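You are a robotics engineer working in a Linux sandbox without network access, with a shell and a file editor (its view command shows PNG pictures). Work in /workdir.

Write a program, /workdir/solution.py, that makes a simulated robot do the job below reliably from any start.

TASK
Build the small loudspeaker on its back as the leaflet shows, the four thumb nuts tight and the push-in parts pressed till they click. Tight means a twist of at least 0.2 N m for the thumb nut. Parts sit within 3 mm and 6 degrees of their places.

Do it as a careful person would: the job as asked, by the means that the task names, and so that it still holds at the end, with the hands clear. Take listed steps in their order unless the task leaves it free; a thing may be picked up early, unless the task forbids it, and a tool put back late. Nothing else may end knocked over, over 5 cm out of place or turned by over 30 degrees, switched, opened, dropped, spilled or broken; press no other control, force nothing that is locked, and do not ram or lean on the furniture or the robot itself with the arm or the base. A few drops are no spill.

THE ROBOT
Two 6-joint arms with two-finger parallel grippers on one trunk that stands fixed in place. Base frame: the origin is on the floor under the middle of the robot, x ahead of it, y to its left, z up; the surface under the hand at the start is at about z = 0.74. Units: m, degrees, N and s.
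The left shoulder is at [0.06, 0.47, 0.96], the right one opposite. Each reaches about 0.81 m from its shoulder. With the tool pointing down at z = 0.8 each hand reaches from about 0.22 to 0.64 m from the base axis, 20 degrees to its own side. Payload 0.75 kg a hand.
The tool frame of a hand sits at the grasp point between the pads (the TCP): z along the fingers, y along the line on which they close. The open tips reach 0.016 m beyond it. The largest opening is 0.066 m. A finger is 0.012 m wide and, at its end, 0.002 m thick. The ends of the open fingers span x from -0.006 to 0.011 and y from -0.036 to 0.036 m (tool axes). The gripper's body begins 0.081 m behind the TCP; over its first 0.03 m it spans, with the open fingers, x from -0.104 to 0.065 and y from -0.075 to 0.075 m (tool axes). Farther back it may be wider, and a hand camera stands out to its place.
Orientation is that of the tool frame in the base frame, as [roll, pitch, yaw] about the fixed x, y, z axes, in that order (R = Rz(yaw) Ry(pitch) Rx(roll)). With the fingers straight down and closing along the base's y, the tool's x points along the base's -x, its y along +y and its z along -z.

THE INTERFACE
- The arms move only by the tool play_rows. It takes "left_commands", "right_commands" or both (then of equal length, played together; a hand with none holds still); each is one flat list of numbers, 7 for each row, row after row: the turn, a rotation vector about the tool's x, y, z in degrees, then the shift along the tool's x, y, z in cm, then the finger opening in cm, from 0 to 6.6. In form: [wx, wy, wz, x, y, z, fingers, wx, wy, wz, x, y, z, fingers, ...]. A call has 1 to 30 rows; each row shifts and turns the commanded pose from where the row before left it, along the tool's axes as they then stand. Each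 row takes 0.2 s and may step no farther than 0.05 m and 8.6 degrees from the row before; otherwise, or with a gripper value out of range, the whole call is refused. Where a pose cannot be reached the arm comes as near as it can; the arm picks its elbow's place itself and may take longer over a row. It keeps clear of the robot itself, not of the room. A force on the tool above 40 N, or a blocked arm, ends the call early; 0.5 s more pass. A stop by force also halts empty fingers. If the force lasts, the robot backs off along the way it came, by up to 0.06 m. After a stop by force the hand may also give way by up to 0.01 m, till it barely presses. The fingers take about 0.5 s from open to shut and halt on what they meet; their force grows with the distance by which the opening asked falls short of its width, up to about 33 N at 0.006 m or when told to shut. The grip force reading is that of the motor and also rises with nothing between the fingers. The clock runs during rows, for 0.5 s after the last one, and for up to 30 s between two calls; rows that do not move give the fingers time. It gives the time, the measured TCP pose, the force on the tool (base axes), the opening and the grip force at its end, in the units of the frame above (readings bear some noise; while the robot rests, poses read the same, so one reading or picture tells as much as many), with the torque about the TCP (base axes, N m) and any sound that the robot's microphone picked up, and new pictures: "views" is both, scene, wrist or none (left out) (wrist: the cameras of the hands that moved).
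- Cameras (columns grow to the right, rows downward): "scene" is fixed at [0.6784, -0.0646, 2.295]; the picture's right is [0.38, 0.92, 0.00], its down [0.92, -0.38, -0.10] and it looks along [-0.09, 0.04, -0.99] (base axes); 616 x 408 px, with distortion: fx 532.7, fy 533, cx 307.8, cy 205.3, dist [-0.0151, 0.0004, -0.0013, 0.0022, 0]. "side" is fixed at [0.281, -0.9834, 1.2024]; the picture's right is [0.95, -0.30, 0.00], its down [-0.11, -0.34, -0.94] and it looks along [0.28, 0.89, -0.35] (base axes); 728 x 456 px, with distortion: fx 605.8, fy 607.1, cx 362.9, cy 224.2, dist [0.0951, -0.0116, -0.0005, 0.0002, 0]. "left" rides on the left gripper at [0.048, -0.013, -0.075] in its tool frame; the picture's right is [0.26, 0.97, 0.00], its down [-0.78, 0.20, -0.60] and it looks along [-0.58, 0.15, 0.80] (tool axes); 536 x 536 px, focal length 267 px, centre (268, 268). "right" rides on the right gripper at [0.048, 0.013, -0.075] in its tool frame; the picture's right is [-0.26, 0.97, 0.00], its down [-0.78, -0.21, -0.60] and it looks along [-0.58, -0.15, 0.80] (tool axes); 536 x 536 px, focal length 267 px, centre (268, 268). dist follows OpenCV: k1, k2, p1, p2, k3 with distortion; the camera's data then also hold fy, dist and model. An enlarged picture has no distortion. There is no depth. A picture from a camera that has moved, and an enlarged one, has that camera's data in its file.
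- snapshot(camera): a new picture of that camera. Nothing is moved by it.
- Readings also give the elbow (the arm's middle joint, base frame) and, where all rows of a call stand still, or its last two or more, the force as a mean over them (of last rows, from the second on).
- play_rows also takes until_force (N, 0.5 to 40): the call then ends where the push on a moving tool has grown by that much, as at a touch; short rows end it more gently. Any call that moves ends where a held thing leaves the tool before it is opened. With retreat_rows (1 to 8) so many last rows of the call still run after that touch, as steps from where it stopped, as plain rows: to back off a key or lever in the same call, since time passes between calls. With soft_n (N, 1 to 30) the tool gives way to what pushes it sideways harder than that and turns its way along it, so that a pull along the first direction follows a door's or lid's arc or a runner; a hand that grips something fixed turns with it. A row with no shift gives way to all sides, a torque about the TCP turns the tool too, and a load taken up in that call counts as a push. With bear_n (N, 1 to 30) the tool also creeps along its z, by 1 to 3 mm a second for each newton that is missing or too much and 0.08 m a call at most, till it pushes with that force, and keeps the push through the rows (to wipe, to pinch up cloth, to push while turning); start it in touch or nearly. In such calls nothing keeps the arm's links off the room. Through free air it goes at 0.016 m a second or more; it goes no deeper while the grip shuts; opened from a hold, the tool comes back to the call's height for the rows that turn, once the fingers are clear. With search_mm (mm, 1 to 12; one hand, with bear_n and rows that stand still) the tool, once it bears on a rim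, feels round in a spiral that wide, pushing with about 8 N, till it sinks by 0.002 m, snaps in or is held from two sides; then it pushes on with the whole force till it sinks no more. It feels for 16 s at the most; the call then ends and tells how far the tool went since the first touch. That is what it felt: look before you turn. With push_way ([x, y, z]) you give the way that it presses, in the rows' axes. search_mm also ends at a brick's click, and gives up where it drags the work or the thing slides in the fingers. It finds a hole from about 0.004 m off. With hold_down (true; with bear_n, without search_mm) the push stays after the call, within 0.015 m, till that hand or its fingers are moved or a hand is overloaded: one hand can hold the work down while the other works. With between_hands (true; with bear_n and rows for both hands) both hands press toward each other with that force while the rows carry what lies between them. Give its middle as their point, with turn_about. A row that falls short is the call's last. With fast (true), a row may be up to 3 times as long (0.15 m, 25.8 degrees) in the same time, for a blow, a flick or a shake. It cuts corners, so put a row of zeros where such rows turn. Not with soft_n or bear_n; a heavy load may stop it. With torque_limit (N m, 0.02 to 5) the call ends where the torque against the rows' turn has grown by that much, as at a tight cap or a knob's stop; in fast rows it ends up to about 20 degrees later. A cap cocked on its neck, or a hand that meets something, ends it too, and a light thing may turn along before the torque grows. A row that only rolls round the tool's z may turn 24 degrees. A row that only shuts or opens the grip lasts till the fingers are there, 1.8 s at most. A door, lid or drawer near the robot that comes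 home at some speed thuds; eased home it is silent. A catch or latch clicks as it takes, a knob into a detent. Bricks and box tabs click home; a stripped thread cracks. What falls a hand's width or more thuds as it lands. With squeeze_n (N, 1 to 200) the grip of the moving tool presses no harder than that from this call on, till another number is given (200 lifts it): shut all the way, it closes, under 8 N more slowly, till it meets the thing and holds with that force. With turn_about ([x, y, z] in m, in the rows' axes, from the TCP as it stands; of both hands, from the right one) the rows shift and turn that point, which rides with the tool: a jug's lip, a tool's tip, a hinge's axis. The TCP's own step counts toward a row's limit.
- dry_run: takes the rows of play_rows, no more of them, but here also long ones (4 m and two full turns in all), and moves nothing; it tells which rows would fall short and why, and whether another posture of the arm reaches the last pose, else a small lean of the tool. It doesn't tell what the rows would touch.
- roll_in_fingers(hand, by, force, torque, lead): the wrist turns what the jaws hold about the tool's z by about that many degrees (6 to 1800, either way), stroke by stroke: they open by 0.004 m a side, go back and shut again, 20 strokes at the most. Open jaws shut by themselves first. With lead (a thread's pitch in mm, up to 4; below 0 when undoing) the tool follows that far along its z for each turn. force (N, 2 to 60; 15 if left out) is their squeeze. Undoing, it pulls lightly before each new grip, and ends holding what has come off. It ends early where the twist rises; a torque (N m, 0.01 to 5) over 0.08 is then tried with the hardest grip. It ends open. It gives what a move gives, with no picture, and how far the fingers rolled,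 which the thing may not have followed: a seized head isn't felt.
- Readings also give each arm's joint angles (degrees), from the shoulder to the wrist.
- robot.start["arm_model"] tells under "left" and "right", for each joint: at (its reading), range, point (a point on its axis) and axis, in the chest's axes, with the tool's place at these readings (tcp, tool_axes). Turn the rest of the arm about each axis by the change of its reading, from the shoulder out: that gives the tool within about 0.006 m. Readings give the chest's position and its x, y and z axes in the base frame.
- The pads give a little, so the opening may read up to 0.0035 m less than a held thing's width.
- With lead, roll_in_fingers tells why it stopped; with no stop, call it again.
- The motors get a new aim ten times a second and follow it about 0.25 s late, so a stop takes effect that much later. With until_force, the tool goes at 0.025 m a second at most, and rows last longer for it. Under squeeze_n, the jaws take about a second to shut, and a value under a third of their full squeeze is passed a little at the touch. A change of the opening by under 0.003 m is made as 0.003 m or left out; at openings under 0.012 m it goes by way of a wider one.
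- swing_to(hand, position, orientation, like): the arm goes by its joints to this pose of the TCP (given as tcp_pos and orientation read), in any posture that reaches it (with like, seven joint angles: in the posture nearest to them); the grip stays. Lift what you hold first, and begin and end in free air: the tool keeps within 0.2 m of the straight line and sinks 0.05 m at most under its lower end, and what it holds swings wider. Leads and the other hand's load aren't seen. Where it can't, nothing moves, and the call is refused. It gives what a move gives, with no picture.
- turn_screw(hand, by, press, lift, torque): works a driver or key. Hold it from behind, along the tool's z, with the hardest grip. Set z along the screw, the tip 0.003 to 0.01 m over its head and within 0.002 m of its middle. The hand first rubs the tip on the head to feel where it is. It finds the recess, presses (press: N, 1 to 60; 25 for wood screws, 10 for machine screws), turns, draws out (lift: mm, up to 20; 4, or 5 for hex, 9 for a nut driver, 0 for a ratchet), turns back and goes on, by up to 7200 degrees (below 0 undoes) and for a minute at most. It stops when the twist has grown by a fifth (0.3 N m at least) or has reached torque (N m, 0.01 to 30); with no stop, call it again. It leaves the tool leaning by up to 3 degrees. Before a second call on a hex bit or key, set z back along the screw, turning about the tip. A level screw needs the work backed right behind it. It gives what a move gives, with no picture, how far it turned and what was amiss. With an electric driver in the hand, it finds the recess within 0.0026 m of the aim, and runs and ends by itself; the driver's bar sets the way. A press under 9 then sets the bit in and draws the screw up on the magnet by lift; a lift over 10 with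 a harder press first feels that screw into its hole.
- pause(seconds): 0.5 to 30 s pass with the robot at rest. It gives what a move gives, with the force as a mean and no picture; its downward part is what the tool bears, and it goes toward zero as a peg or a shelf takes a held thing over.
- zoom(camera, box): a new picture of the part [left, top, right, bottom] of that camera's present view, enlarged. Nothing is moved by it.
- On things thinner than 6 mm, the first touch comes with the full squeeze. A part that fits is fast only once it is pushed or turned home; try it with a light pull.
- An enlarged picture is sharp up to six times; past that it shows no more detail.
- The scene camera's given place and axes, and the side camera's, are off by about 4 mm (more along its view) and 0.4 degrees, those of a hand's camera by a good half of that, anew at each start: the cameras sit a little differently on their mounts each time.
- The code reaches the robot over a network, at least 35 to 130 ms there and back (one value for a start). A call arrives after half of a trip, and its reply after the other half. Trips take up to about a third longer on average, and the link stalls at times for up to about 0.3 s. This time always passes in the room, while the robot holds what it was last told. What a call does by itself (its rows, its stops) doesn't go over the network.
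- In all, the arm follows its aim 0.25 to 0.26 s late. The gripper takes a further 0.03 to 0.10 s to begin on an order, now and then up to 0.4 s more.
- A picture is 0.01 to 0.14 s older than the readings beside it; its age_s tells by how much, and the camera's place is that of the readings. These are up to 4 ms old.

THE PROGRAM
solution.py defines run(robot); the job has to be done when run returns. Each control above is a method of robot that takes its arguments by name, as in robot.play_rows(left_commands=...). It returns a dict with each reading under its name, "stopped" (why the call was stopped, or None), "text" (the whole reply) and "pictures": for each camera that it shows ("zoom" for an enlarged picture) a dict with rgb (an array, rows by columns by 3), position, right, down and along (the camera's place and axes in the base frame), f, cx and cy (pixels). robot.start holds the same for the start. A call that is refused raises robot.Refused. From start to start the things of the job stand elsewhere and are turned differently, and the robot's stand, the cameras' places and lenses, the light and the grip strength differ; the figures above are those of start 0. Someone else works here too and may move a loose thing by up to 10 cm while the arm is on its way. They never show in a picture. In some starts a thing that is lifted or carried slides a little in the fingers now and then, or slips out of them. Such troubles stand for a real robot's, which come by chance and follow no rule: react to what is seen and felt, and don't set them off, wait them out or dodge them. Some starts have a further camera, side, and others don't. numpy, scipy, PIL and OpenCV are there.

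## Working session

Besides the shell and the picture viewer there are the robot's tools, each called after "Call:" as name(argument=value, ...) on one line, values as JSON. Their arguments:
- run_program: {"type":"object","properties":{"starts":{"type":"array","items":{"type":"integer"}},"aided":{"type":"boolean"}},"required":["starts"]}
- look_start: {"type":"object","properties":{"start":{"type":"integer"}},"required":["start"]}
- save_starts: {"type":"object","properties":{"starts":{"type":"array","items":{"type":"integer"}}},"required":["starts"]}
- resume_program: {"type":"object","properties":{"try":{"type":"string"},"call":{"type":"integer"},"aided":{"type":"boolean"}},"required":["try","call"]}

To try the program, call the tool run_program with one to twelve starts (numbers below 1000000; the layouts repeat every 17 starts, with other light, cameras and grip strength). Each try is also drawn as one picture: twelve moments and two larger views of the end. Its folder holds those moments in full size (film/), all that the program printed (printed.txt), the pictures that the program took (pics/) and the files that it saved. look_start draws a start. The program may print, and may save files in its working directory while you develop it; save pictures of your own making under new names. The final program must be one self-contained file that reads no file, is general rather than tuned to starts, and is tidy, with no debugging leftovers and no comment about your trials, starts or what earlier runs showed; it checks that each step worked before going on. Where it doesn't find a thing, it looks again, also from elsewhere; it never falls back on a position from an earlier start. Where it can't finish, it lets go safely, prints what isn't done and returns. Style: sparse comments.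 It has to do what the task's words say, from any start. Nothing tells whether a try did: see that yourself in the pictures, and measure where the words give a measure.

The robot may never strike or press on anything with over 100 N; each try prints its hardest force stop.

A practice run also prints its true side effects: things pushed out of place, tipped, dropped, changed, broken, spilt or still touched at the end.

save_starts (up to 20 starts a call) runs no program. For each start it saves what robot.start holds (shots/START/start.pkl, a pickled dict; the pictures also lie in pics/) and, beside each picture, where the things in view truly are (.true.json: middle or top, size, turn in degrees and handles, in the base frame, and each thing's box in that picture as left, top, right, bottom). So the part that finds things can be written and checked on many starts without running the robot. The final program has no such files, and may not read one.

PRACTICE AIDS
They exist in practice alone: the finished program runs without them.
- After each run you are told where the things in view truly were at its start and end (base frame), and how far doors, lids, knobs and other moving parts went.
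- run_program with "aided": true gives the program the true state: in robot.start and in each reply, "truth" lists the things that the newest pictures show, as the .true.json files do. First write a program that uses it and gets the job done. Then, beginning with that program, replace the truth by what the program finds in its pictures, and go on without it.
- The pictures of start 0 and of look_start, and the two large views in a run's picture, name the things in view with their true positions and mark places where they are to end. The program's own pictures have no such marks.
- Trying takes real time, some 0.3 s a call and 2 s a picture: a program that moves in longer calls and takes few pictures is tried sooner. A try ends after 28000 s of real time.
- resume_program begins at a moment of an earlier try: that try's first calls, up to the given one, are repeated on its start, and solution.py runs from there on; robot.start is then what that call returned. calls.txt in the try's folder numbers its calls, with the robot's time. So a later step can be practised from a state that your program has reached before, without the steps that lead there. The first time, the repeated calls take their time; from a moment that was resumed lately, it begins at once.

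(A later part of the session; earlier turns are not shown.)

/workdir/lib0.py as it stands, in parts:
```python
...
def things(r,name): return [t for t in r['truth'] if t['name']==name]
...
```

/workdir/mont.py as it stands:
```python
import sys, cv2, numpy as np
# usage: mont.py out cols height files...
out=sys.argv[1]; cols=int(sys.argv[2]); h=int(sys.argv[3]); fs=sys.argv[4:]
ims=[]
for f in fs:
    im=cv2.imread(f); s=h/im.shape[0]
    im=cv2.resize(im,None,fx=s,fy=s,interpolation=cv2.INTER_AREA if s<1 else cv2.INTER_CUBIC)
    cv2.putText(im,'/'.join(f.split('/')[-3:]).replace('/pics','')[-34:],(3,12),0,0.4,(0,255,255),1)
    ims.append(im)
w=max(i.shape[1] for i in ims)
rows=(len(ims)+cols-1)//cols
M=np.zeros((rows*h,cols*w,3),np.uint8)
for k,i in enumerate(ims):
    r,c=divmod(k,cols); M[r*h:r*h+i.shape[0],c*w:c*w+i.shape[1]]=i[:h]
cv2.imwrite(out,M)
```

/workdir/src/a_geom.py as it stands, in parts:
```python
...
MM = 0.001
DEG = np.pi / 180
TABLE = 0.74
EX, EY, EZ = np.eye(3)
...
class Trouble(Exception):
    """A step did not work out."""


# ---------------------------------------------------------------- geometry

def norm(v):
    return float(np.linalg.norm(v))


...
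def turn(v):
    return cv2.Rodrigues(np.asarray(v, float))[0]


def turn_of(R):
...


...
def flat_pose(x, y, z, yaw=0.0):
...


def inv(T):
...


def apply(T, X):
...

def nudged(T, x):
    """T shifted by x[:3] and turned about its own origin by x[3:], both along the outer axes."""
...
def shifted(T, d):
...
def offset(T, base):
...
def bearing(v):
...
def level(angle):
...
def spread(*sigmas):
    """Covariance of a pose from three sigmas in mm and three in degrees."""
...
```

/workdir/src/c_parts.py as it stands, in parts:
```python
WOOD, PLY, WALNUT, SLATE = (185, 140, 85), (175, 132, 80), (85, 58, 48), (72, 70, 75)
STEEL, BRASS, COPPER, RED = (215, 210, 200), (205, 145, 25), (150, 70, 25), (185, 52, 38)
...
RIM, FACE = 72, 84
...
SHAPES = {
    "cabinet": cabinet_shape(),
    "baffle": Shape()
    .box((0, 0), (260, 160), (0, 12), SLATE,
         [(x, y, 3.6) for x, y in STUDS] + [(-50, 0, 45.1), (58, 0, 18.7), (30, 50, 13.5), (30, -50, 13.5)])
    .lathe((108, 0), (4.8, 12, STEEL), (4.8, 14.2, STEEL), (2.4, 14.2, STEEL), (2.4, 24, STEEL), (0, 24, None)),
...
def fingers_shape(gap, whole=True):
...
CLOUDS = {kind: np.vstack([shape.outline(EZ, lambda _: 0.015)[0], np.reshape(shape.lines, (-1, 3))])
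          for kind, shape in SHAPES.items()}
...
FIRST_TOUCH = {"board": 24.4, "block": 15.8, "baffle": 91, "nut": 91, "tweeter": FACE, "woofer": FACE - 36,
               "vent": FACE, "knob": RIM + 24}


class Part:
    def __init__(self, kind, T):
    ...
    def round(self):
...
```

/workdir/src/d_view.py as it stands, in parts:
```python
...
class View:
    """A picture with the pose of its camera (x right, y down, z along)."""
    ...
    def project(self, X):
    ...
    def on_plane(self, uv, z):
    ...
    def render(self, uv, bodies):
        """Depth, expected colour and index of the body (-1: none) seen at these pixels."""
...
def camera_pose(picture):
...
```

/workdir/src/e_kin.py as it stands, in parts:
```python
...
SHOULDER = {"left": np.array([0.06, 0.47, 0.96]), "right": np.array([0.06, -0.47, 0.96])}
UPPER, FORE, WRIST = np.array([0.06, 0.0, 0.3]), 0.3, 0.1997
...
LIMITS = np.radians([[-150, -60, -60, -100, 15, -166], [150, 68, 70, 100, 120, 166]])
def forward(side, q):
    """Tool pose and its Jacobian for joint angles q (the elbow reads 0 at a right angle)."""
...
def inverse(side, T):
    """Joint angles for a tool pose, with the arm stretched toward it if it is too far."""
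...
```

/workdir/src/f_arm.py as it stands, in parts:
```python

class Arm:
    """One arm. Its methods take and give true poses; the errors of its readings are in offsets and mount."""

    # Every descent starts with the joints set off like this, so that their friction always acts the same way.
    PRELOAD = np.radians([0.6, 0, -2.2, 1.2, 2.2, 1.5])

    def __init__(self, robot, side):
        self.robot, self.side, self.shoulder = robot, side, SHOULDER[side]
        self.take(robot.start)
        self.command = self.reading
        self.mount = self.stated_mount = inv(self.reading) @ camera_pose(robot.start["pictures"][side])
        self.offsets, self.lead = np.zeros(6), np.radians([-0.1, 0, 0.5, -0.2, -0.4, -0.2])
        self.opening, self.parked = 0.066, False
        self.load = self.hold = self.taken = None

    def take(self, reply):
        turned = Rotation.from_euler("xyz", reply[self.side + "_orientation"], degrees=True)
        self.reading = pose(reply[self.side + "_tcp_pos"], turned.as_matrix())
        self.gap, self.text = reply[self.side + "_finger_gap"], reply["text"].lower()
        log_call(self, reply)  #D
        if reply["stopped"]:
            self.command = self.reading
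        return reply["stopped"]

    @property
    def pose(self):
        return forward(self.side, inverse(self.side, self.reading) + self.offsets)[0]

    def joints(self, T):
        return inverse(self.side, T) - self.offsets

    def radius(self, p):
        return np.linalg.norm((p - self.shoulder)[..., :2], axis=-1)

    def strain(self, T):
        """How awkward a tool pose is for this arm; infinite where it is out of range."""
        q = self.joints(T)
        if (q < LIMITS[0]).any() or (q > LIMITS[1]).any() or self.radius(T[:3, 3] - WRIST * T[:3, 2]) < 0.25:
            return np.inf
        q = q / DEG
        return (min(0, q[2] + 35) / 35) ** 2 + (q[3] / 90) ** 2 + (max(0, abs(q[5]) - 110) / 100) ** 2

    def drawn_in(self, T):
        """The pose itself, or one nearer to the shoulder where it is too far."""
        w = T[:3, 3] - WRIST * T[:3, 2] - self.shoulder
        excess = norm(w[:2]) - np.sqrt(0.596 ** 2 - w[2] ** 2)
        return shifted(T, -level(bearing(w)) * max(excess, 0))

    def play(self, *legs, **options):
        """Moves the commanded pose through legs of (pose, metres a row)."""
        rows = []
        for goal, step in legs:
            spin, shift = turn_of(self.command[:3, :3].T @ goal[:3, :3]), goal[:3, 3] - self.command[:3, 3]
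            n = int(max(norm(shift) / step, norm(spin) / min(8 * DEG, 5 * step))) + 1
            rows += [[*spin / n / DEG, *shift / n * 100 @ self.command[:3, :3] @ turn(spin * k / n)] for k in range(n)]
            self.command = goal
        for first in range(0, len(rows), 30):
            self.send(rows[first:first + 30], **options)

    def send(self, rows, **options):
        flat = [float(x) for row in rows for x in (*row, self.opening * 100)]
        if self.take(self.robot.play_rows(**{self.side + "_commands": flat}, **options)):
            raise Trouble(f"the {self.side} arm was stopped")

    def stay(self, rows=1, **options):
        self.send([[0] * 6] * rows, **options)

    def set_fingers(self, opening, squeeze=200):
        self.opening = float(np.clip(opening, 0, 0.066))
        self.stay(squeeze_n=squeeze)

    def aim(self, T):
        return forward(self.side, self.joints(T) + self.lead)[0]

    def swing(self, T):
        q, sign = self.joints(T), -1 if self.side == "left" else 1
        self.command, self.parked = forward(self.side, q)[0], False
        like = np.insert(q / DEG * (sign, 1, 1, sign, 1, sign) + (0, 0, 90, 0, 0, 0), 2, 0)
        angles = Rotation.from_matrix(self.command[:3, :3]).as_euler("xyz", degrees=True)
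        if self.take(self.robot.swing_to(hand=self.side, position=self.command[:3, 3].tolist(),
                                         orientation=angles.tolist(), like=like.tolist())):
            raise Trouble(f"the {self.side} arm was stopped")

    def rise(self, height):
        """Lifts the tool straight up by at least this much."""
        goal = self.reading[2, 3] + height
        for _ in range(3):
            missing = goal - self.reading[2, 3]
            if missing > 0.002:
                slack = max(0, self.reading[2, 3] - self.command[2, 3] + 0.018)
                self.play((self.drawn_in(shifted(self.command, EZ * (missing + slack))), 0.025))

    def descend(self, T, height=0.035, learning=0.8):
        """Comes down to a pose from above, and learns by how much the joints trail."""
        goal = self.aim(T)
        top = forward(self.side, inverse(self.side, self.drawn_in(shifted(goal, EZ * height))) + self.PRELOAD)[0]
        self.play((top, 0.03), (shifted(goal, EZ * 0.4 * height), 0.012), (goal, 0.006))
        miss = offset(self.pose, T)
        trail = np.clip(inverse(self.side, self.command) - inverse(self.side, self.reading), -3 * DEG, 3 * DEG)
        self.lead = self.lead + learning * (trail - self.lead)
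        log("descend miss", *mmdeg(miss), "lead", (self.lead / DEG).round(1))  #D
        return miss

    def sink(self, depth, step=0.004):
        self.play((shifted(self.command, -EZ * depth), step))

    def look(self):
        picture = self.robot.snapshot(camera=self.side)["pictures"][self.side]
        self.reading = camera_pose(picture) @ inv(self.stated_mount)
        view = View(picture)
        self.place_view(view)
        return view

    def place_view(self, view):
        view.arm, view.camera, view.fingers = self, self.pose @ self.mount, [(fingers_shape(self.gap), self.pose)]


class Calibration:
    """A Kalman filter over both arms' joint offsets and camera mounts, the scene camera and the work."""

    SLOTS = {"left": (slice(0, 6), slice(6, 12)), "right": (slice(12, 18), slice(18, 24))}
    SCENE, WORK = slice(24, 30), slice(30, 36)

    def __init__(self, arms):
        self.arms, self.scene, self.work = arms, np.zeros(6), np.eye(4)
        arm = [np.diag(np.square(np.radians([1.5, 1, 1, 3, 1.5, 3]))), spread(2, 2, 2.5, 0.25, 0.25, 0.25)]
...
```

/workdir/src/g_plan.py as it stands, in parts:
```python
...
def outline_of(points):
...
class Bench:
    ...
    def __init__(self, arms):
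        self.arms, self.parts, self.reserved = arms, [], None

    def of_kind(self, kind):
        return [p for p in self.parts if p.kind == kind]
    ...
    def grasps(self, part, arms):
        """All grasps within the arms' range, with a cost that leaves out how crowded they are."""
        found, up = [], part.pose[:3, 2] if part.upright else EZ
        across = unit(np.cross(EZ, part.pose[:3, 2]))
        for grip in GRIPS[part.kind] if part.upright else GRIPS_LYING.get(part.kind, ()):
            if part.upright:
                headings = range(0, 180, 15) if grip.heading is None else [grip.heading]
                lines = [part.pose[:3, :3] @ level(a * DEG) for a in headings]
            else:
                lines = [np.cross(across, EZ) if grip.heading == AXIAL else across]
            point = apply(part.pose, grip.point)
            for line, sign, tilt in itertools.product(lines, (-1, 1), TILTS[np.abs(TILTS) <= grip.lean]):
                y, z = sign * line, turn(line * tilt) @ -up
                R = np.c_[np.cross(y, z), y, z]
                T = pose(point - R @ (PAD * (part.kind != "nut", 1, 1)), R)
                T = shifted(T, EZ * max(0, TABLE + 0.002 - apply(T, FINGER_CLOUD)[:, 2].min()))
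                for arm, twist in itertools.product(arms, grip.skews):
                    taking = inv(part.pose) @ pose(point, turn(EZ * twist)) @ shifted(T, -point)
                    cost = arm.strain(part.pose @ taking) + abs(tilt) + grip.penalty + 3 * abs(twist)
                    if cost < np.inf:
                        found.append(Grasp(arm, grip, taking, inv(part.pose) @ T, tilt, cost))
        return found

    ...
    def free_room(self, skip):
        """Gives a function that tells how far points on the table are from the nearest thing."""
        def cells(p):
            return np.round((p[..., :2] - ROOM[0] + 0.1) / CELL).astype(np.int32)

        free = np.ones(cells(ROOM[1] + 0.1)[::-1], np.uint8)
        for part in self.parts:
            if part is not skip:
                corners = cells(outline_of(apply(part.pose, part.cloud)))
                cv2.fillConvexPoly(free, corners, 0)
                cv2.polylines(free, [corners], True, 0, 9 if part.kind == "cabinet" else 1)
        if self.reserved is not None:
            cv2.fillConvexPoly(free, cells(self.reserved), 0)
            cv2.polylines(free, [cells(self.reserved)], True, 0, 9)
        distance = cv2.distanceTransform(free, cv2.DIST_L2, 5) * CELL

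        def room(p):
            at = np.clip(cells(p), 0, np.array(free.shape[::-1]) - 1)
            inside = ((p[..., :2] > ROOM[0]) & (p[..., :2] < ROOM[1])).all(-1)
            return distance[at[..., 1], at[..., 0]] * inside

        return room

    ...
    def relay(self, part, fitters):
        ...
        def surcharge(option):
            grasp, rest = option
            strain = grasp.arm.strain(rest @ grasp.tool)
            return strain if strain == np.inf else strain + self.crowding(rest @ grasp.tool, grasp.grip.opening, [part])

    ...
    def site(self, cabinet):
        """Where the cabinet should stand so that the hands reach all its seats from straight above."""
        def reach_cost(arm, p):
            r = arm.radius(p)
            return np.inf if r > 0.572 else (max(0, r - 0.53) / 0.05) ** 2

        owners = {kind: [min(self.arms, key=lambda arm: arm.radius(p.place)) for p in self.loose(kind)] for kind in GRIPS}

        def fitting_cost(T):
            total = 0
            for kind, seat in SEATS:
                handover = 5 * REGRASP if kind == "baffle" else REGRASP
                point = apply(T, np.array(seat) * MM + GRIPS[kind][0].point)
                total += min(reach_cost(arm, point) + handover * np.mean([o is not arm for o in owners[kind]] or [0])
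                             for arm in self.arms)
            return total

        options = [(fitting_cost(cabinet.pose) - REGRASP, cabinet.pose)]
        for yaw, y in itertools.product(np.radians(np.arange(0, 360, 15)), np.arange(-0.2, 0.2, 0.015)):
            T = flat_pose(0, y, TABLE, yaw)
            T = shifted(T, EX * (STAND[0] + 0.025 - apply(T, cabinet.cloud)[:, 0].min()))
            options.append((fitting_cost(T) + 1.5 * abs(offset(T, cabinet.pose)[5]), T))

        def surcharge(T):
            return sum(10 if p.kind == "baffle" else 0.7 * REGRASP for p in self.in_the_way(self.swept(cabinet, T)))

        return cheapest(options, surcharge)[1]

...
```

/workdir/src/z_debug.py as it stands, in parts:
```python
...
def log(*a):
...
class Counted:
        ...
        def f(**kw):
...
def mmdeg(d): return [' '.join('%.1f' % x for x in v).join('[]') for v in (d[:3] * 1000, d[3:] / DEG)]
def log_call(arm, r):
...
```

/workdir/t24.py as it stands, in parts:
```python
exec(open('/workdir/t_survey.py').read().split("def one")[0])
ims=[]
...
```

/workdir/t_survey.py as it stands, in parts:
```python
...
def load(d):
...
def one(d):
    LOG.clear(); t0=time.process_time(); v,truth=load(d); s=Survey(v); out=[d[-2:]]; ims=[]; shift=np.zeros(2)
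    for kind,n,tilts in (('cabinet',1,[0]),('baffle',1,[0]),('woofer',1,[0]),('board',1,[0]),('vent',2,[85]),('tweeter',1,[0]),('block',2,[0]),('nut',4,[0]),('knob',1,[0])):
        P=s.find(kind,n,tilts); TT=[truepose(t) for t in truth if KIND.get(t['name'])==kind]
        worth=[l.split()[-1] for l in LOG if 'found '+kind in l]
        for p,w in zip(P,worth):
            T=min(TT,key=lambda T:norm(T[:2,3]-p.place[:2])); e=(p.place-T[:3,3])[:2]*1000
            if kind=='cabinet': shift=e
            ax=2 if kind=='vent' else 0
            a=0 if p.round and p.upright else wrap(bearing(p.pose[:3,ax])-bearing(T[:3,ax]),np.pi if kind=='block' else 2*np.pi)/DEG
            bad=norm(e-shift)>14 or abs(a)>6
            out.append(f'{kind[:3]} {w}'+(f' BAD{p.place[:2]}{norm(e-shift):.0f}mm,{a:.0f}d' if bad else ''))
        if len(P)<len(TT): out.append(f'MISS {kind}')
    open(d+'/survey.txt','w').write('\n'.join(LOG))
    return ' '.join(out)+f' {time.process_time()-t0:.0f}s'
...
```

```bash
cd /workdir && cp -r src src_old1 && python3 - <<'EOF'
s=open('src/f_arm.py').read()
a=s.index('class Arm:'); b=s.index('class Calibration:')
new='''class Arm:
    """One arm. Its methods take and give true poses; the errors of its readings are in offsets and mount."""

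    # Every descent starts with the joints set off like this, so that their friction always acts the same way.
    PRELOAD = np.radians([0.6, 0, -2.2, 1.2, 2.2, 1.5])
    GIVE = np.radians([0, 0.42, 0.4, 0, 0.8, 0])  # of each joint, per N m

    def __init__(self, robot, side):
        self.robot, self.side, self.shoulder = robot, side, SHOULDER[side]
        self.opening, self.parked, self.clicks = 0.066, False, 0
        self.load = self.hold = self.taken = self.grasp = self.origin = None
        self.hear(robot.start)
        self.command = self.reading
        self.mount = self.stated_mount = inv(self.reading) @ camera_pose(robot.start["pictures"][side])
        self.offsets, self.lead = np.zeros(6), np.radians([-0.1, -0.3, 0.1, -0.1, -0.3, -0.2])

    def hear(self, reply):
        """Takes in a reply; tells whether the call ended early."""
        turned = Rotation.from_euler("xyz", reply[self.side + "_orientation"], degrees=True)
        self.reading = pose(reply[self.side + "_tcp_pos"], turned.as_matrix())
        self.gap, self.twist = reply[self.side + "_finger_gap"], -reply[self.side + "_ft_torque"][2]
        self.clicks += "click" in reply["text"].lower()
        log_call(self, reply)  #D
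        stopped = bool(reply["stopped"]) or "now the measured one" in reply["text"]
        if stopped:
            self.command = self.reading
        if self.load and self.opening == 0 and self.gap < self.grasp.grip.width - 0.009:
            part, self.load = self.load, None
            raise Trouble(f"the {part.kind} slipped out of the fingers")
        return stopped

    @property
    def pose(self):
        return forward(self.side, inverse(self.side, self.reading) + self.offsets)[0]

    @property
    def weight(self):
        return WEIGHT.get(self.load.kind, 0) if self.load else 0

    def joints(self, T):
        return inverse(self.side, T) - self.offsets

    def sag(self, q):
        return self.GIVE * forward(self.side, q)[1][2] * self.weight

    def radius(self, p):
        return np.linalg.norm((p - self.shoulder)[..., :2], axis=-1)

    def strain(self, T, weight=0):
        """How awkward a tool pose is for this arm; infinite where it is out of range."""
        q = self.joints(T)
        if (q < LIMITS[0]).any() or (q > LIMITS[1]).any() or self.radius(T[:3, 3] - WRIST * T[:3, 2]) < 0.25:
            return np.inf
        q = q / DEG
        stretch = (min(0, q[2] + 35) / 35) ** 2 + weight * (min(0, q[2] + 25) / 60) ** 2
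        return stretch + (q[3] / 90) ** 2 + (max(0, abs(q[5]) - 110) / 100) ** 2

    def drawn_in(self, T):
        """The pose itself, or one nearer to the shoulder where it is too far."""
        w = T[:3, 3] - WRIST * T[:3, 2] - self.shoulder
        excess = norm(w[:2]) - np.sqrt((0.596 - 0.002 * self.weight) ** 2 - w[2] ** 2)
        return shifted(T, -level(bearing(w)) * max(excess, 0))

    def play(self, *legs):
        """Moves the commanded pose through legs of (pose, metres a row)."""
        rows = []
        for goal, step in legs:
            spin, shift = turn_of(self.command[:3, :3].T @ goal[:3, :3]), goal[:3, 3] - self.command[:3, 3]
            n = int(max(norm(shift) / step, norm(spin) / min(8 * DEG, 5 * step))) + 1
            rows += [[*spin / n / DEG, *shift / n * 100 @ self.command[:3, :3] @ turn(spin * k / n)] for k in range(n)]
            self.command = goal
        for first in range(0, len(rows), 30):
            if self.send(rows[first:first + 30]):
                raise Stopped(f"the {self.side} arm was stopped")

    def send(self, rows, **options):
        flat = [float(x) for row in rows for x in (*row, self.opening * 100)]
        return self.hear(self.robot.play_rows(**{self.side + "_commands": flat}, **options))

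    def set_fingers(self, opening, squeeze=200):
        self.opening = float(np.clip(opening, 0, 0.066))
        self.send([STILL], squeeze_n=squeeze)

    def aim(self, T):
        q = self.joints(T)
        return forward(self.side, q + self.lead + self.sag(q))[0]

    def swing(self, T):
        q, sign = self.joints(T), -1 if self.side == "left" else 1
        q = q + self.sag(q)
        self.command, self.parked = forward(self.side, q)[0], False
        like = np.insert(q / DEG * (sign, 1, 1, sign, 1, sign) + (0, 0, 90, 0, 0, 0), 2, 0)
        angles = Rotation.from_matrix(self.command[:3, :3]).as_euler("xyz", degrees=True)
        if self.hear(self.robot.swing_to(hand=self.side, position=self.command[:3, 3].tolist(),
                                         orientation=angles.tolist(), like=like.tolist())):
            raise Stopped(f"the {self.side} arm was stopped")

    def creep(self, T):
        """Like swing, but slowly."""
        way = np.linspace(inverse(self.side, self.command), inverse(self.side, self.aim(T)), 9)
        self.parked = False
        self.play(*((forward(self.side, q)[0], 0.02) for q in way[1:]))

    def rise(self, height):
        """Lifts the tool straight up by at least this much."""
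        goal = self.reading[2, 3] + height
        for _ in range(4):
            missing = goal - self.reading[2, 3]
            if missing > 0.002:
                slack = max(0, self.reading[2, 3] - self.command[2, 3] + 0.018 + 0.003 * self.weight)
                top = self.drawn_in(shifted(self.command, EZ * (missing + slack)))
                self.play((top, 0.015 if self.weight else 0.025))

    def descend(self, T, height=0.035, learning=0.8):
        """Comes down to a pose from above, and learns by how much the joints trail."""
        goal = self.aim(T)
        top = forward(self.side, inverse(self.side, self.drawn_in(shifted(goal, EZ * height))) + self.PRELOAD)[0]
        self.play((top, 0.03), (shifted(goal, EZ * 0.4 * height), 0.012), (goal, 0.006))
        miss, q = offset(self.pose, T), inverse(self.side, self.reading)
        trail = np.clip(inverse(self.side, self.command) - q - self.sag(q), -3 * DEG, 3 * DEG)
        self.lead = self.lead + learning * (trail - self.lead)
        log("descend miss", *mmdeg(miss), "lead", (self.lead / DEG).round(1))  #D
        return miss

    def sink(self, depth, step=0.004):
        self.play((shifted(self.command, -EZ * depth), step))

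    def bear(self, force, rows, **options):
        """Pushes straight down, then lets the push off."""
        self.send([STILL] * rows, bear_n=force, push_way=(-self.pose[2, :3]).tolist(), **options)
        self.swing(self.pose)

    def roll(self, angle, step, shift=(0, 0, 0), **options):
        """Turns the last joint to this angle; tells whether the twist ended the turn."""
        by = angle - inverse(self.side, self.command)[5] / DEG
        n = min(int(abs(by) / step) + 1, 28)
        by = np.clip(by, -n * step, n * step)
        first = [0, 0, 0, *np.multiply(shift, 100) @ self.command[:3, :3]]
        self.command = shifted(self.command, shift) @ flat_pose(0, 0, 0, by * DEG)
        return self.send([first] + [[0, 0, by / n, 0, 0, 0]] * n, **options)

    def look(self):
        picture = self.robot.snapshot(camera=self.side)["pictures"][self.side]
        self.reading = camera_pose(picture) @ inv(self.stated_mount)
        view = View(picture)
        self.place_view(view)
        return view

    def place_view(self, view):
        view.arm, view.camera, view.fingers = self, self.pose @ self.mount, [(fingers_shape(self.gap), self.pose)]


'''
s=s[:a]+'STILL = [0] * 6\n\n\n'+new+s[b:]
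open('src/f_arm.py','w').write(s.replace('\n\nSTILL','\n\n# ---------------------------------------------------------------- moving the arms\n\nSTILL',1))

s=open('src/a_geom.py').read()
s=s.replace('''    """A step did not work out."""
''','''    """A step did not work out."""


class Stopped(Trouble):
    """A move ended early."""
''')
open('src/a_geom.py','w').write(s)

s=open('src/c_parts.py').read()
s=s.replace('''"vent": FACE, "knob": RIM + 24}
''','''"vent": FACE, "knob": RIM + 24}
WEIGHT = {"baffle": 3.7, "woofer": 7.0}
PUSH_IN = ("tweeter", "woofer", "vent", "knob")
''')
open('src/c_parts.py','w').write(s)

s=open('src/g_plan.py').read()
s=s.replace("cost = arm.strain(part.pose @ taking) + abs(tilt) + grip.penalty + 3 * abs(twist)","cost = arm.strain(part.pose @ taking, WEIGHT.get(part.kind, 0)) + abs(tilt) + grip.penalty + 3 * abs(twist)")
s=s.replace("strain = grasp.arm.strain(rest @ grasp.tool)\n","strain = grasp.arm.strain(rest @ grasp.tool, WEIGHT.get(part.kind, 0))\n")
s=s.replace("self.arms, self.parts, self.reserved = arms, [], None\n","self.arms, self.parts, self.reserved = arms, [], None\n        self.clutter, self.unseen = np.zeros((0, 2)), None\n")
s=s.replace('''        if self.reserved is not None:
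''','''        at = cells(self.clutter)
        at = at[((at >= 0) & (at < free.shape[::-1])).all(1)]
        free[at[:, 1], at[:, 0]] = 0
        if self.unseen is not None and skip.kind != "baffle":
            cv2.fillConvexPoly(free, cells(self.unseen), 0)
        if self.reserved is not None:
''')
s=s.replace("for yaw, y in itertools.product(np.radians(np.arange(0, 360, 15)), np.arange(-0.2, 0.2, 0.015)):","for yaw, y in itertools.product(np.radians([80, 90, 100, 260, 270, 280]), np.arange(-0.2, 0.2, 0.01)):")
open('src/g_plan.py','w').write(s)
EOF
cat > src/h_survey.py <<'EOF'


# ---------------------------------------------------------------- finding the parts

AREA = np.array([[0.17, -0.76], [0.95, 0.72]])
# Largest first: how many there are of each part, and by which angles it may lie tipped.
STOCK = {"baffle": (1, [0]), "woofer": (1, [0]), "board": (1, [0]), "vent": (2, [85, 0]), "tweeter": (1, [0]),
         "block": (2, [0]), "nut": (4, [0]), "knob": (1, [0])}
GLARE = np.array([100, 145, 190])


def flattened(tiles, eye, area):
    """Views from one place, joined into one that looks straight down, 1 mm to a pixel."""
    size = np.round((area[1] - area[0])[::-1] / MM).astype(int)
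    centre = (area[1] - eye[:2])[::-1] / MM
    view = View({"rgb": np.zeros((*size[::-1], 3)), "f": (eye[2] - TABLE) / MM, "cx": centre[0], "cy": centre[1]},
                pose(eye, np.array([-EY, -EX, -EZ]).T))
    ground = view.on_plane(np.indices(size).T.reshape(-1, 2), TABLE)
    total, weight = np.zeros_like(view.rgb), np.full(view.rgb.shape[:2], 1e-6, np.float32)
    for tile in tiles:
        at = np.float32(tile.project(ground)[0]).reshape(*weight.shape, 2)
        share = np.clip(np.minimum(at, tile.size - 1 - at).min(2), 0, 12)
        total += cv2.remap(tile.rgb, at, None, cv2.INTER_LINEAR) * share[..., None]
        weight += share
    view.rgb = total / weight[..., None]
    return view


def overhead_view(robot, correction):
    """The whole table, from enlarged pictures of the scene camera."""
    whole = View(robot.start["pictures"]["scene"])
    eye = whole.camera[:3, 3] + correction[:3]
    ground = np.array([(x, y, TABLE) for x in np.linspace(*AREA[:, 0], 60) for y in np.linspace(*AREA[:, 1], 110)])
    uv = whole.project(ground)[0]
    low, high = np.maximum(uv.min(0) - 4, 0).astype(int), np.minimum(uv.max(0) + 4, whole.size).astype(int)
    magnify = norm(eye - ground.mean(0)) / whole.f / (1.15 * MM)
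    cuts = [np.linspace(a, b, int(np.ceil((b - a) * magnify / n)) + 1) for a, b, n in zip(low, high, whole.size)]
    tiles = []
    for (left, right), (top, bottom) in itertools.product(*(zip(c, c[1:]) for c in cuts)):
        if ((uv > (left, top)) & (uv < (right, bottom))).all(1).mean() > 0.002:
            box = np.clip([left - 4, top - 4, right + 4, bottom + 4], 0, np.tile(whole.size, 2)).astype(int)
            picture = robot.zoom(camera="scene", box=box.tolist())["pictures"]["zoom"]
            tiles.append(View(picture, nudged(camera_pose(picture), correction)))
    return flattened(tiles, eye, AREA)


def resting(kind, tilt, height=0.0):
    """The pose of a part that rests with its middle above the origin, tipped by this angle."""
    T = pose(R=turn(EY * tilt * DEG))
    X = apply(T, CLOUDS[kind])
    return shifted(T, np.r_[-(X.min(0) + X.max(0))[:2] / 2, TABLE + height - X[:, 2].min()])


def tones(ratio):
    """Lightness and two hues of colours that are given as multiples of the table's."""
    mix = np.float32([[0.33, 0.33, 0.33], [2.2, -2.2, 0], [0.7, 0.7, -1.4]])
    return np.log(np.clip(ratio, 0.12, None), dtype=np.float32) @ mix.T


class Survey:
    """Finds parts in a flattened view by matching their likenesses, then their edges."""

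    def __init__(self, view):
        self.view = view
        small = np.log(view.rgb[::4, ::4] + 4)
        middle = small[small.shape[0] // 4:, small.shape[1] // 8:-small.shape[1] // 8]
        middle = middle[middle[..., 0] > middle[..., 2] + 0.25]
        wood = np.median(middle - middle.mean(1, keepdims=True), axis=0)
        woody = np.linalg.norm(small - small.mean(2, keepdims=True) - wood, axis=2) < 0.16
        woody = np.float32(woody & (small.mean(2) > np.median(middle.mean(1)) - 0.5))[..., None]
        ground = sum(w * cv2.GaussianBlur(np.dstack([small * woody, woody]), (0, 0), s) for s, w in ((7, 1), (35, 0.02)))
        ground = cv2.resize(np.exp(ground[..., :3] / (ground[..., 3:] + 1e-9)), tuple(view.size))
        self.tones = tones((view.rgb + 4) / ground)
        self.woody = cv2.resize(woody, tuple(view.size))
        self.maps = {cell: cv2.blur(self.tones, (cell, cell))[::cell, ::cell] for cell in (1, 2, 4)}
        self.explained = np.zeros(view.rgb.shape[:2], np.uint8)

    def pixels(self, kind, T):
        return outline_of(self.view.project(apply(T, CLOUDS[kind]))[0])

    def match(self, kind, T, reach, count=1):
        """Slides a part's likeness by up to reach (rows, columns); gives the best (score, pose) pairs."""
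        uv = self.pixels(kind, T)
        cell = 4 if np.ptp(uv, axis=0).max() > 200 else 2 if kind not in ("nut", "knob") else 1
        low, high = ((uv.min(0) - 6) // cell).astype(int), ((uv.max(0) + 6) // cell).astype(int) + 2
        grid = np.indices(high - low).T
        colour = self.view.render((grid + low).reshape(-1, 2) * cell, [(SHAPES[kind], T)])[1]
        margin = np.array(reach[::-1]) // cell
        frame = np.float32([[1, 0, margin[0] - low[0]], [0, 1, margin[1] - low[1]]])
        patch = cv2.warpAffine(self.maps[cell], frame, tuple(high - low + 2 * margin), flags=cv2.INTER_NEAREST)
        power = cv2.matchTemplate(patch ** 2, np.ones((*grid.shape[:2], 3), np.float32), cv2.TM_CCORR)
        brass, score = np.linalg.norm(colour - BRASS, axis=1, keepdims=True) < 20, 0
        for glare in (0, (90, 110, 70), GLARE) if kind == "nut" else (0,):
            likeness = cv2.GaussianBlur(tones((colour + brass * glare) / WOOD).reshape(*grid.shape[:2], 3), (0, 0), 0.6)
            own = (likeness ** 2).sum()
            cross = cv2.matchTemplate(patch, likeness, cv2.TM_CCORR)
            score = np.maximum(score, cross / np.sqrt((power + 0.1 * own) * own / 1.1))
        nearness = (self.view.camera[2, 3] - apply(T, CLOUDS[kind].mean(0))[2]) / self.view.f
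        found = []
        for _ in range(count):
            _, best, _, at = cv2.minMaxLoc(score)
            du, dv = (at - margin) * cell * nearness
            found.append((best, shifted(T, (-dv, -du, 0))))
            cv2.circle(score, at, int(max(high - low) * 0.5), 0, -1)
        return found

    def plausible(self, kind, T):
        """Whether a part would lie here on bare table, clear of what has been found already."""
        body, ring = np.zeros((2, *self.explained.shape), np.uint8)
        corners = np.int32(self.pixels(kind, T))
        cv2.polylines(ring, [corners], True, 1, 50)
        cv2.fillConvexPoly(body, corners, 1)
        ring = (ring > body) & (self.explained == 0)
        return body.any() and ring.any() and self.explained[body > 0].mean() < 0.45 and self.woody[ring].mean() > 0.4

    def candidates(self, kind, rest, count):
        span = 0 if abs(rest[2, 2]) > 0.99 and not SHAPES[kind].boxes else 180 if kind == "block" else 360
        step = 10 if kind in ("cabinet", "baffle") else 20
        (width, height), found, tried, places = self.view.size, [], [], []
        strips = self.view.on_plane([(width * k / 6, height / 2) for k in (1, 3, 5)], TABLE)
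        for (x, y, _), yaw in itertools.product(strips, range(0, span + (not span), step)):
            T = flat_pose(x, y, 0, yaw * DEG) @ rest
            found += self.match(kind, T, (height // 2 - 24, width // 6 + 12), 2 * count + (2 if span else 8))
        for score, T in sorted(found, key=lambda f: -f[0]):
            place = T @ inv(rest)
            if score > 0.3 and len(places) < 2 * count + 2 and all(norm(place[:3, 3] - p) > 0.025 for p in tried):
                tried.append(place[:3, 3])
                if self.plausible(kind, T):
                    places.append(place)
        return [self.refine(kind, place, rest, span) for place in places]

    def refine(self, kind, place, rest, span):
        """The best pose near a place, with its worth; a part's two ends are told apart here."""
        results = []
        for flip in (0, 180) if span == 360 else (0,):
            score, T = max((self.match(kind, place @ flat_pose(0, 0, 0, (flip + a) * DEG) @ rest, (16, 16))[0]
                            for a in ((-10, -5, 0, 5, 10) if span else (0,))), key=lambda f: f[0])
            cov = spread(4, 4, 4, 3, 3, 3) if kind == "baffle" else spread(3, 3, 0.3, 0.2, 0.2, 4)
            fit = self.view.fit(SHAPES[kind], T, cov, reach=8 if SHAPES[kind].boxes else 4)
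            results.append((score + 0.5 * fit.quality, fit.pose))
        log("cand", kind, results[0][1][:2, 3], [np.round(r[0], 2) for r in results])  #D
        return max(results, key=lambda r: r[0])

    def explain(self, part):
        cv2.fillConvexPoly(self.explained, np.int32(self.pixels(part.kind, part.pose)), 1)

    def find(self, kind, count, tilts, height=0.0):
        found = [pair for tilt in tilts for pair in self.candidates(kind, resting(kind, tilt, height), count)]
        parts = []
        for worth, T in sorted(found, key=lambda f: -f[0]):
            if worth > 0.95 and len(parts) < count and self.plausible(kind, T):
                parts.append(Part(kind, T))
                self.explain(parts[-1])
                log("found", kind, T[:3, 3], T[:3, 2], round(worth, 2))  #D
        return parts

    def clutter(self):
        """Points on the table that show edges of other things."""
        smooth = cv2.GaussianBlur(self.tones[..., 0], (0, 0), 1.5)
        edges = np.hypot(*np.gradient(smooth)) > 0.022
        edges = cv2.morphologyEx(np.uint8(edges), cv2.MORPH_OPEN, np.ones((2, 2)))
        edges[cv2.dilate(self.explained, cv2.getStructuringElement(cv2.MORPH_ELLIPSE, (31, 31))) > 0] = 0
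        return self.view.on_plane(np.argwhere(edges[::2, ::2])[:, ::-1] * 2, TABLE)[:, :2]
EOF
python3 - <<'EOF'
s=open('/workdir/t_survey.py').read()
s=s.replace("for kind,n,tilts in (('cabinet',1,[0]),('baffle',1,[0]),('woofer',1,[0]),('board',1,[0]),('vent',2,[85]),('tweeter',1,[0]),('block',2,[0]),('nut',4,[0]),('knob',1,[0])):\n        P=s.find(kind,n,tilts)","for kind,(n,tilts) in {'cabinet':(1,[0]),**STOCK}.items():\n        P=s.find(kind,n,tilts,0.005*(kind=='baffle'))")
s=s.replace("    open(d+'/survey.txt'","    im=v.rgb[:,:,::-1].astype(np.uint8).copy(); c=s.clutter(); u=np.int32(v.project(np.c_[c,0*c[:,0]+TABLE])[0])\n    for p in u: cv2.circle(im,tuple(p),2,(255,0,255),-1)\n    cv2.imwrite(d+'/clutter.png',im)\n    open(d+'/survey.txt'")
open('/workdir/t_survey.py','w').write(s)
EOF
time python3 t_survey.py; python3 mont.py /tmp/m.png 3 330 runs/020_start2[3-9]/clutter.png runs/019_start1[89]/clutter.png
```

```text
18 cab 1.13 baf 1.28 woo 1.35 boa 1.29 ven 1.43 ven 1.4 twe 1.2 blo 1.37 blo 1.35 nut 1.27 nut 1.2 nut 0.99 nut 0.97 kno 1.34 13s
19 cab 1.2 baf 1.36 woo 1.37 boa 1.43 ven 1.43 ven 1.42 twe 1.18 blo 1.39 blo 1.39 nut 1.36 nut 1.26 nut 1.23 nut 1.15 kno 1.31 13s
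20 cab 1.25 baf 1.22 woo 1.35 boa 1.34 ven 1.37 ven 1.33 twe 1.23 blo 1.38 blo 1.34 nut 1.32 nut 1.31 nut 1.21 nut 1.2 kno 1.23 13s
21 cab 1.24 baf 1.32 woo 1.33 boa 1.36 ven 1.41 ven 1.38 twe 1.26 blo 1.32 blo 1.28 nut 1.33 nut 1.25 nut 1.21 nut 1.18 kno 1.25 14s
22 cab 1.21 baf 1.31 woo 1.36 boa 1.37 ven 1.39 ven 1.39 twe 1.18 blo 1.38 blo 1.37 nut 1.28 nut 1.28 nut 1.12 nut 1.1 kno 1.27 13s
23 cab 1.18 baf 1.29 woo 1.35 boa 1.25 ven 1.41 ven 1.38 twe 1.19 blo 1.36 blo 1.33 nut 1.32 nut 1.24 nut 1.18 MISS nut kno 1.22 13s
24 cab 1.18 baf 1.34 woo 1.4 boa 1.32 ven 1.44 ven 1.4 twe 1.13 blo 1.37 blo 1.33 nut 1.35 nut 1.32 nut 1.26 MISS nut kno 1.3 13s
25 cab 1.19 baf 1.34 woo 1.37 boa 1.37 ven 1.42 ven 1.39 twe 1.25 blo 1.34 blo 1.02 BAD[0.81 0.01]515mm,14d nut 1.42 nut 1.34 nut 1.25 kno 1.34 13s
26 cab 1.27 baf 1.32 woo 1.36 boa 1.39 ven 1.42 ven 1.37 twe 1.24 blo 1.36 blo 1.21 nut 1.3 nut 1.3 nut 1.25 nut 1.18 kno 1.37 13s
27 cab 1.26 baf 1.36 woo 1.37 boa 1.35 ven 1.4 ven 1.4 twe 1.26 blo 1.36 blo 1.34 nut 1.29 nut 1.28 nut 1.25 kno 1.35 13s
28 cab 1.23 baf 1.28 woo 1.35 boa 1.15 ven 1.42 ven 1.38 twe 1.16 blo 1.36 blo 1.36 nut 1.25 nut 1.24 nut 1.23 nut 1.21 kno 1.2 13s
29 cab 1.28 baf 1.12 woo 1.36 boa 1.41 ven 1.38 ven 1.37 twe 1.12 blo 1.31 blo 1.3 nut 1.33 nut 1.32 nut 1.22 MISS nut kno 1.35 13s
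30 cab 1.19 baf 1.32 woo 1.36 boa 1.39 ven 1.39 ven 1.33 twe 1.16 blo 1.33 blo 1.33 nut 1.32 nut 1.31 nut 1.29 nut 1.23 kno 1.25 14s
31 cab 1.12 baf 1.32 woo 1.37 boa 1.21 ven 1.41 ven 1.4 twe 1.18 blo 1.4 blo 1.39 nut 1.29 nut 1.26 nut 1.21 nut 1.01 kno 1.18 13s
32 cab 1.19 baf 1.28 woo 1.37 boa 1.39 ven 1.41 ven 1.32 twe 1.11 blo 1.3 blo 1.3 nut 1.25 nut 1.2 nut 1.19 nut 1.17 kno 1.19 13s
33 cab 1.25 baf 1.38 woo 1.35 boa 1.41 ven 1.4 ven 1.38 twe 1.16 blo 1.34 blo 1.34 nut 1.22 nut 1.22 nut 1.18 nut 1.17 kno 1.21 14s
34 cab 1.29 baf 1.32 woo 1.34 boa 1.41 ven 1.41 ven 1.37 twe 1.17 blo 1.36 blo 1.33 nut 1.28 nut 1.27 nut 1.26 nut 1.22 kno 1.21 13s
real	1m59.218s
user	3m43.489s
sys	0m1.007s
```

View /tmp/m.png

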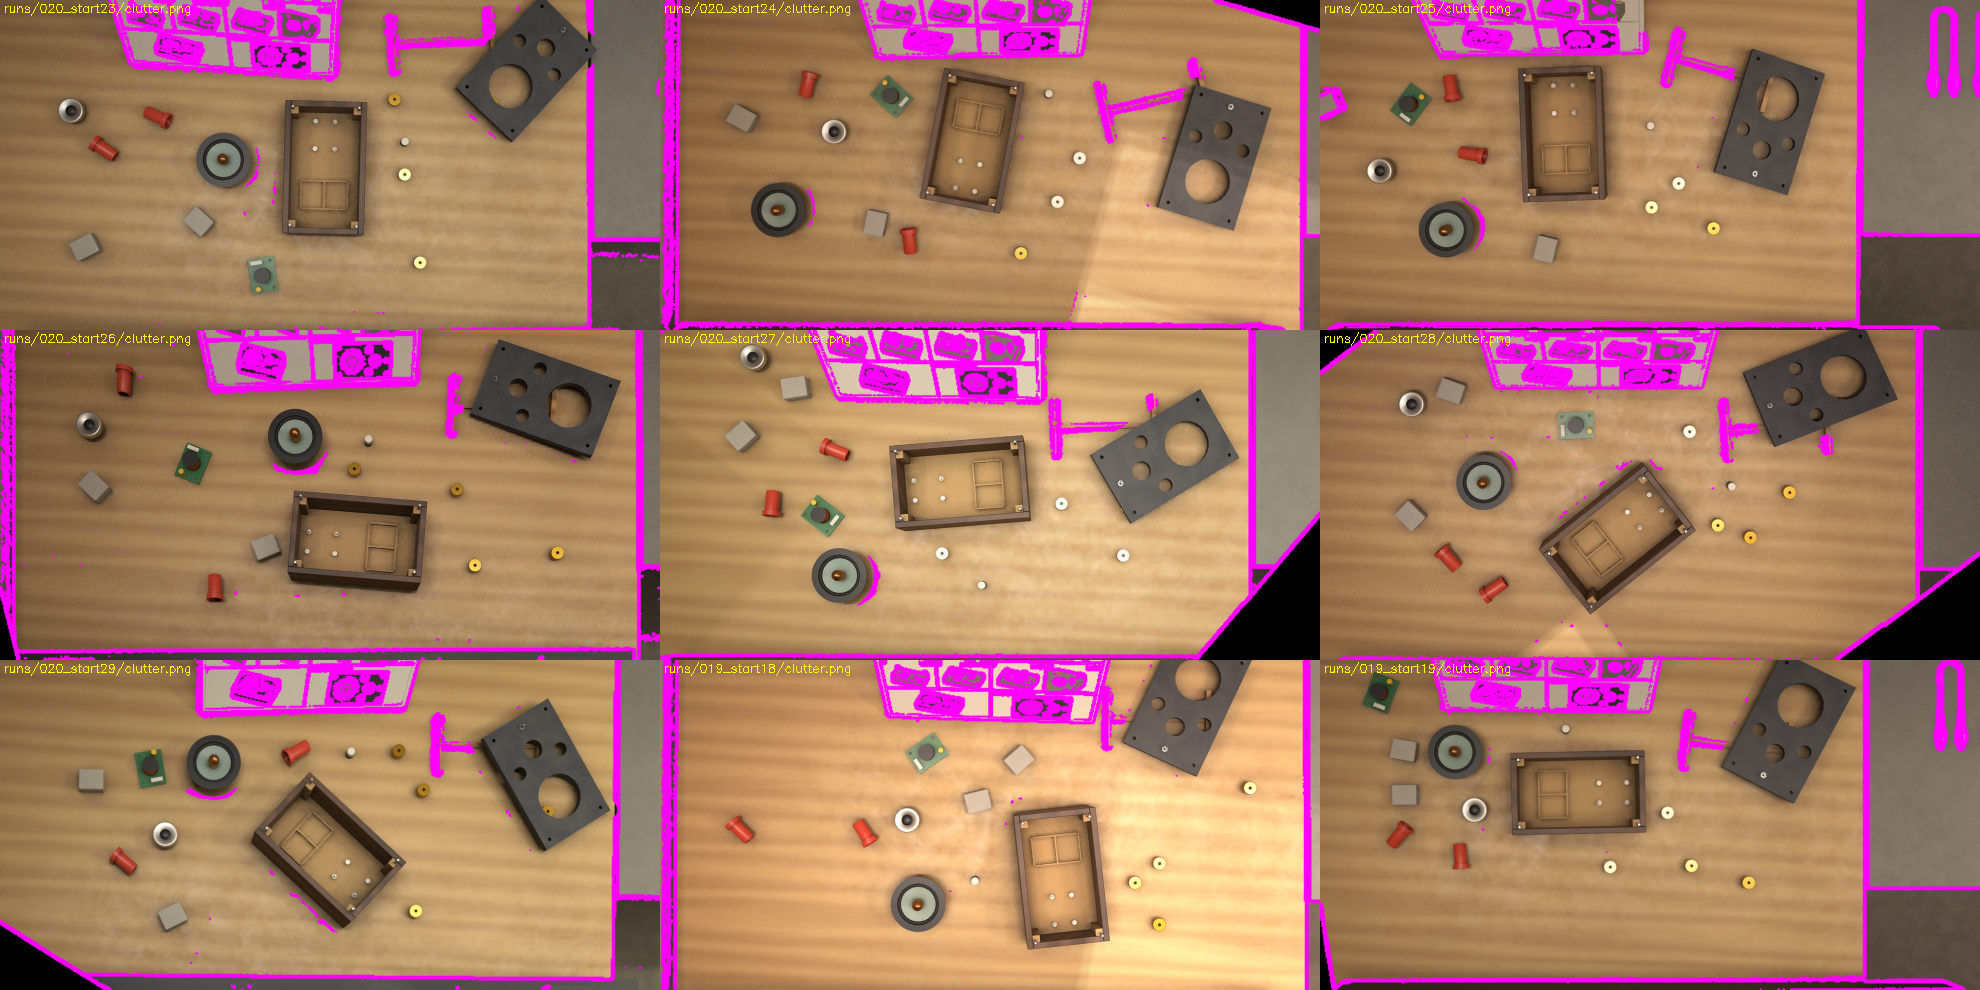

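```bash
cd /workdir && python3 - <<'EOF'
import glob,re,pickle
import numpy as np
print([t for t in pickle.load(open('runs/020_start25/mosaic.pkl','rb'))['truth'] if 'block' in t['name']])
best={}
for d in sorted(glob.glob('runs/019*')+glob.glob('runs/020*')):
    L=open(d+'/survey.txt').read().splitlines()
    found=[np.array([float(x) for x in l.split('[')[1].split(']')[0].split()][:2]) for l in L if 'found' in l]
    for l in L:
        if ' cand ' in l:
            p=np.array([float(x) for x in l.split('[')[1].split(']')[0].split()]); w=max(float(x) for x in re.findall(r'float64\(([\d.]+)\)',l)); k=l.split()[2]
            if min(np.linalg.norm(p-f) for f in found)>0.045: best.setdefault(k,[]).append((w,d[-2:],p.round(2).tolist()))
for k in best: print(k,sorted(best[k])[::-1][:4])
EOF
python3 mont.py /tmp/m.png 1 700 runs/020_start25/mosaic.png
```

```text
[{'name': 'damping block', 'centre': [0.33, 0.181, 0.752], 'size': [0.05, 0.041, 0.024], 'yaw': -14.0, 'tilt': 0, 'foot_top_z': [0.74, 0.764]}, {'name': 'damping block', 'centre': [0.622, 0.626, 0.752], 'size': [0.05, 0.041, 0.024], 'yaw': -65.0, 'tilt': 0, 'foot_top_z': [0.74, 0.764]}]
cabinet [(0.68, '26', [0.24, -0.07]), (0.65, '32', [0.56, -0.15]), (0.65, '18', [0.34, -0.12]), (0.64, '27', [0.46, 0.08])]
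baffle [(0.87, '30', [0.7, -0.63]), (0.86, '25', [0.76, -0.58]), (0.85, '30', [0.57, -0.63]), (0.84, '28', [0.71, -0.65])]
woofer [(0.53, '34', [0.76, -0.61]), (0.52, '31', [0.78, 0.59]), (0.52, '29', [0.2, 0.6]), (0.51, '29', [0.76, -0.62])]
board [(0.53, '18', [0.26, 0.66]), (0.48, '21', [0.2, 0.64]), (0.46, '21', [0.19, 0.61]), (0.43, '30', [0.19, 0.62])]
vent [(1.02, '18', [0.47, 0.21]), (0.87, '25', [0.52, 0.31]), (0.85, '29', [0.63, 0.07]), (0.84, '30', [0.43, 0.41])]
tweeter [(0.84, '25', [0.62, 0.63]), (0.76, '27', [0.71, -0.1]), (0.74, '21', [0.73, -0.2]), (0.73, '33', [0.74, -0.18])]
block [(1.06, '34', [0.81, 0.24]), (1.04, '23', [0.71, -0.01]), (1.03, '34', [0.81, 0.03]), (1.03, '32', [0.75, -0.07])]
nut [(0.63, '32', [0.73, -0.08]), (0.63, '27', [0.7, -0.12]), (0.63, '25', [0.74, 0.0]), (0.61, '31', [0.75, 0.2])]
knob [(0.9, '25', [0.62, 0.62]), (0.81, '25', [0.64, 0.63]), (0.77, '23', [0.69, -0.02]), (0.75, '32', [0.5, 0.64])]
```

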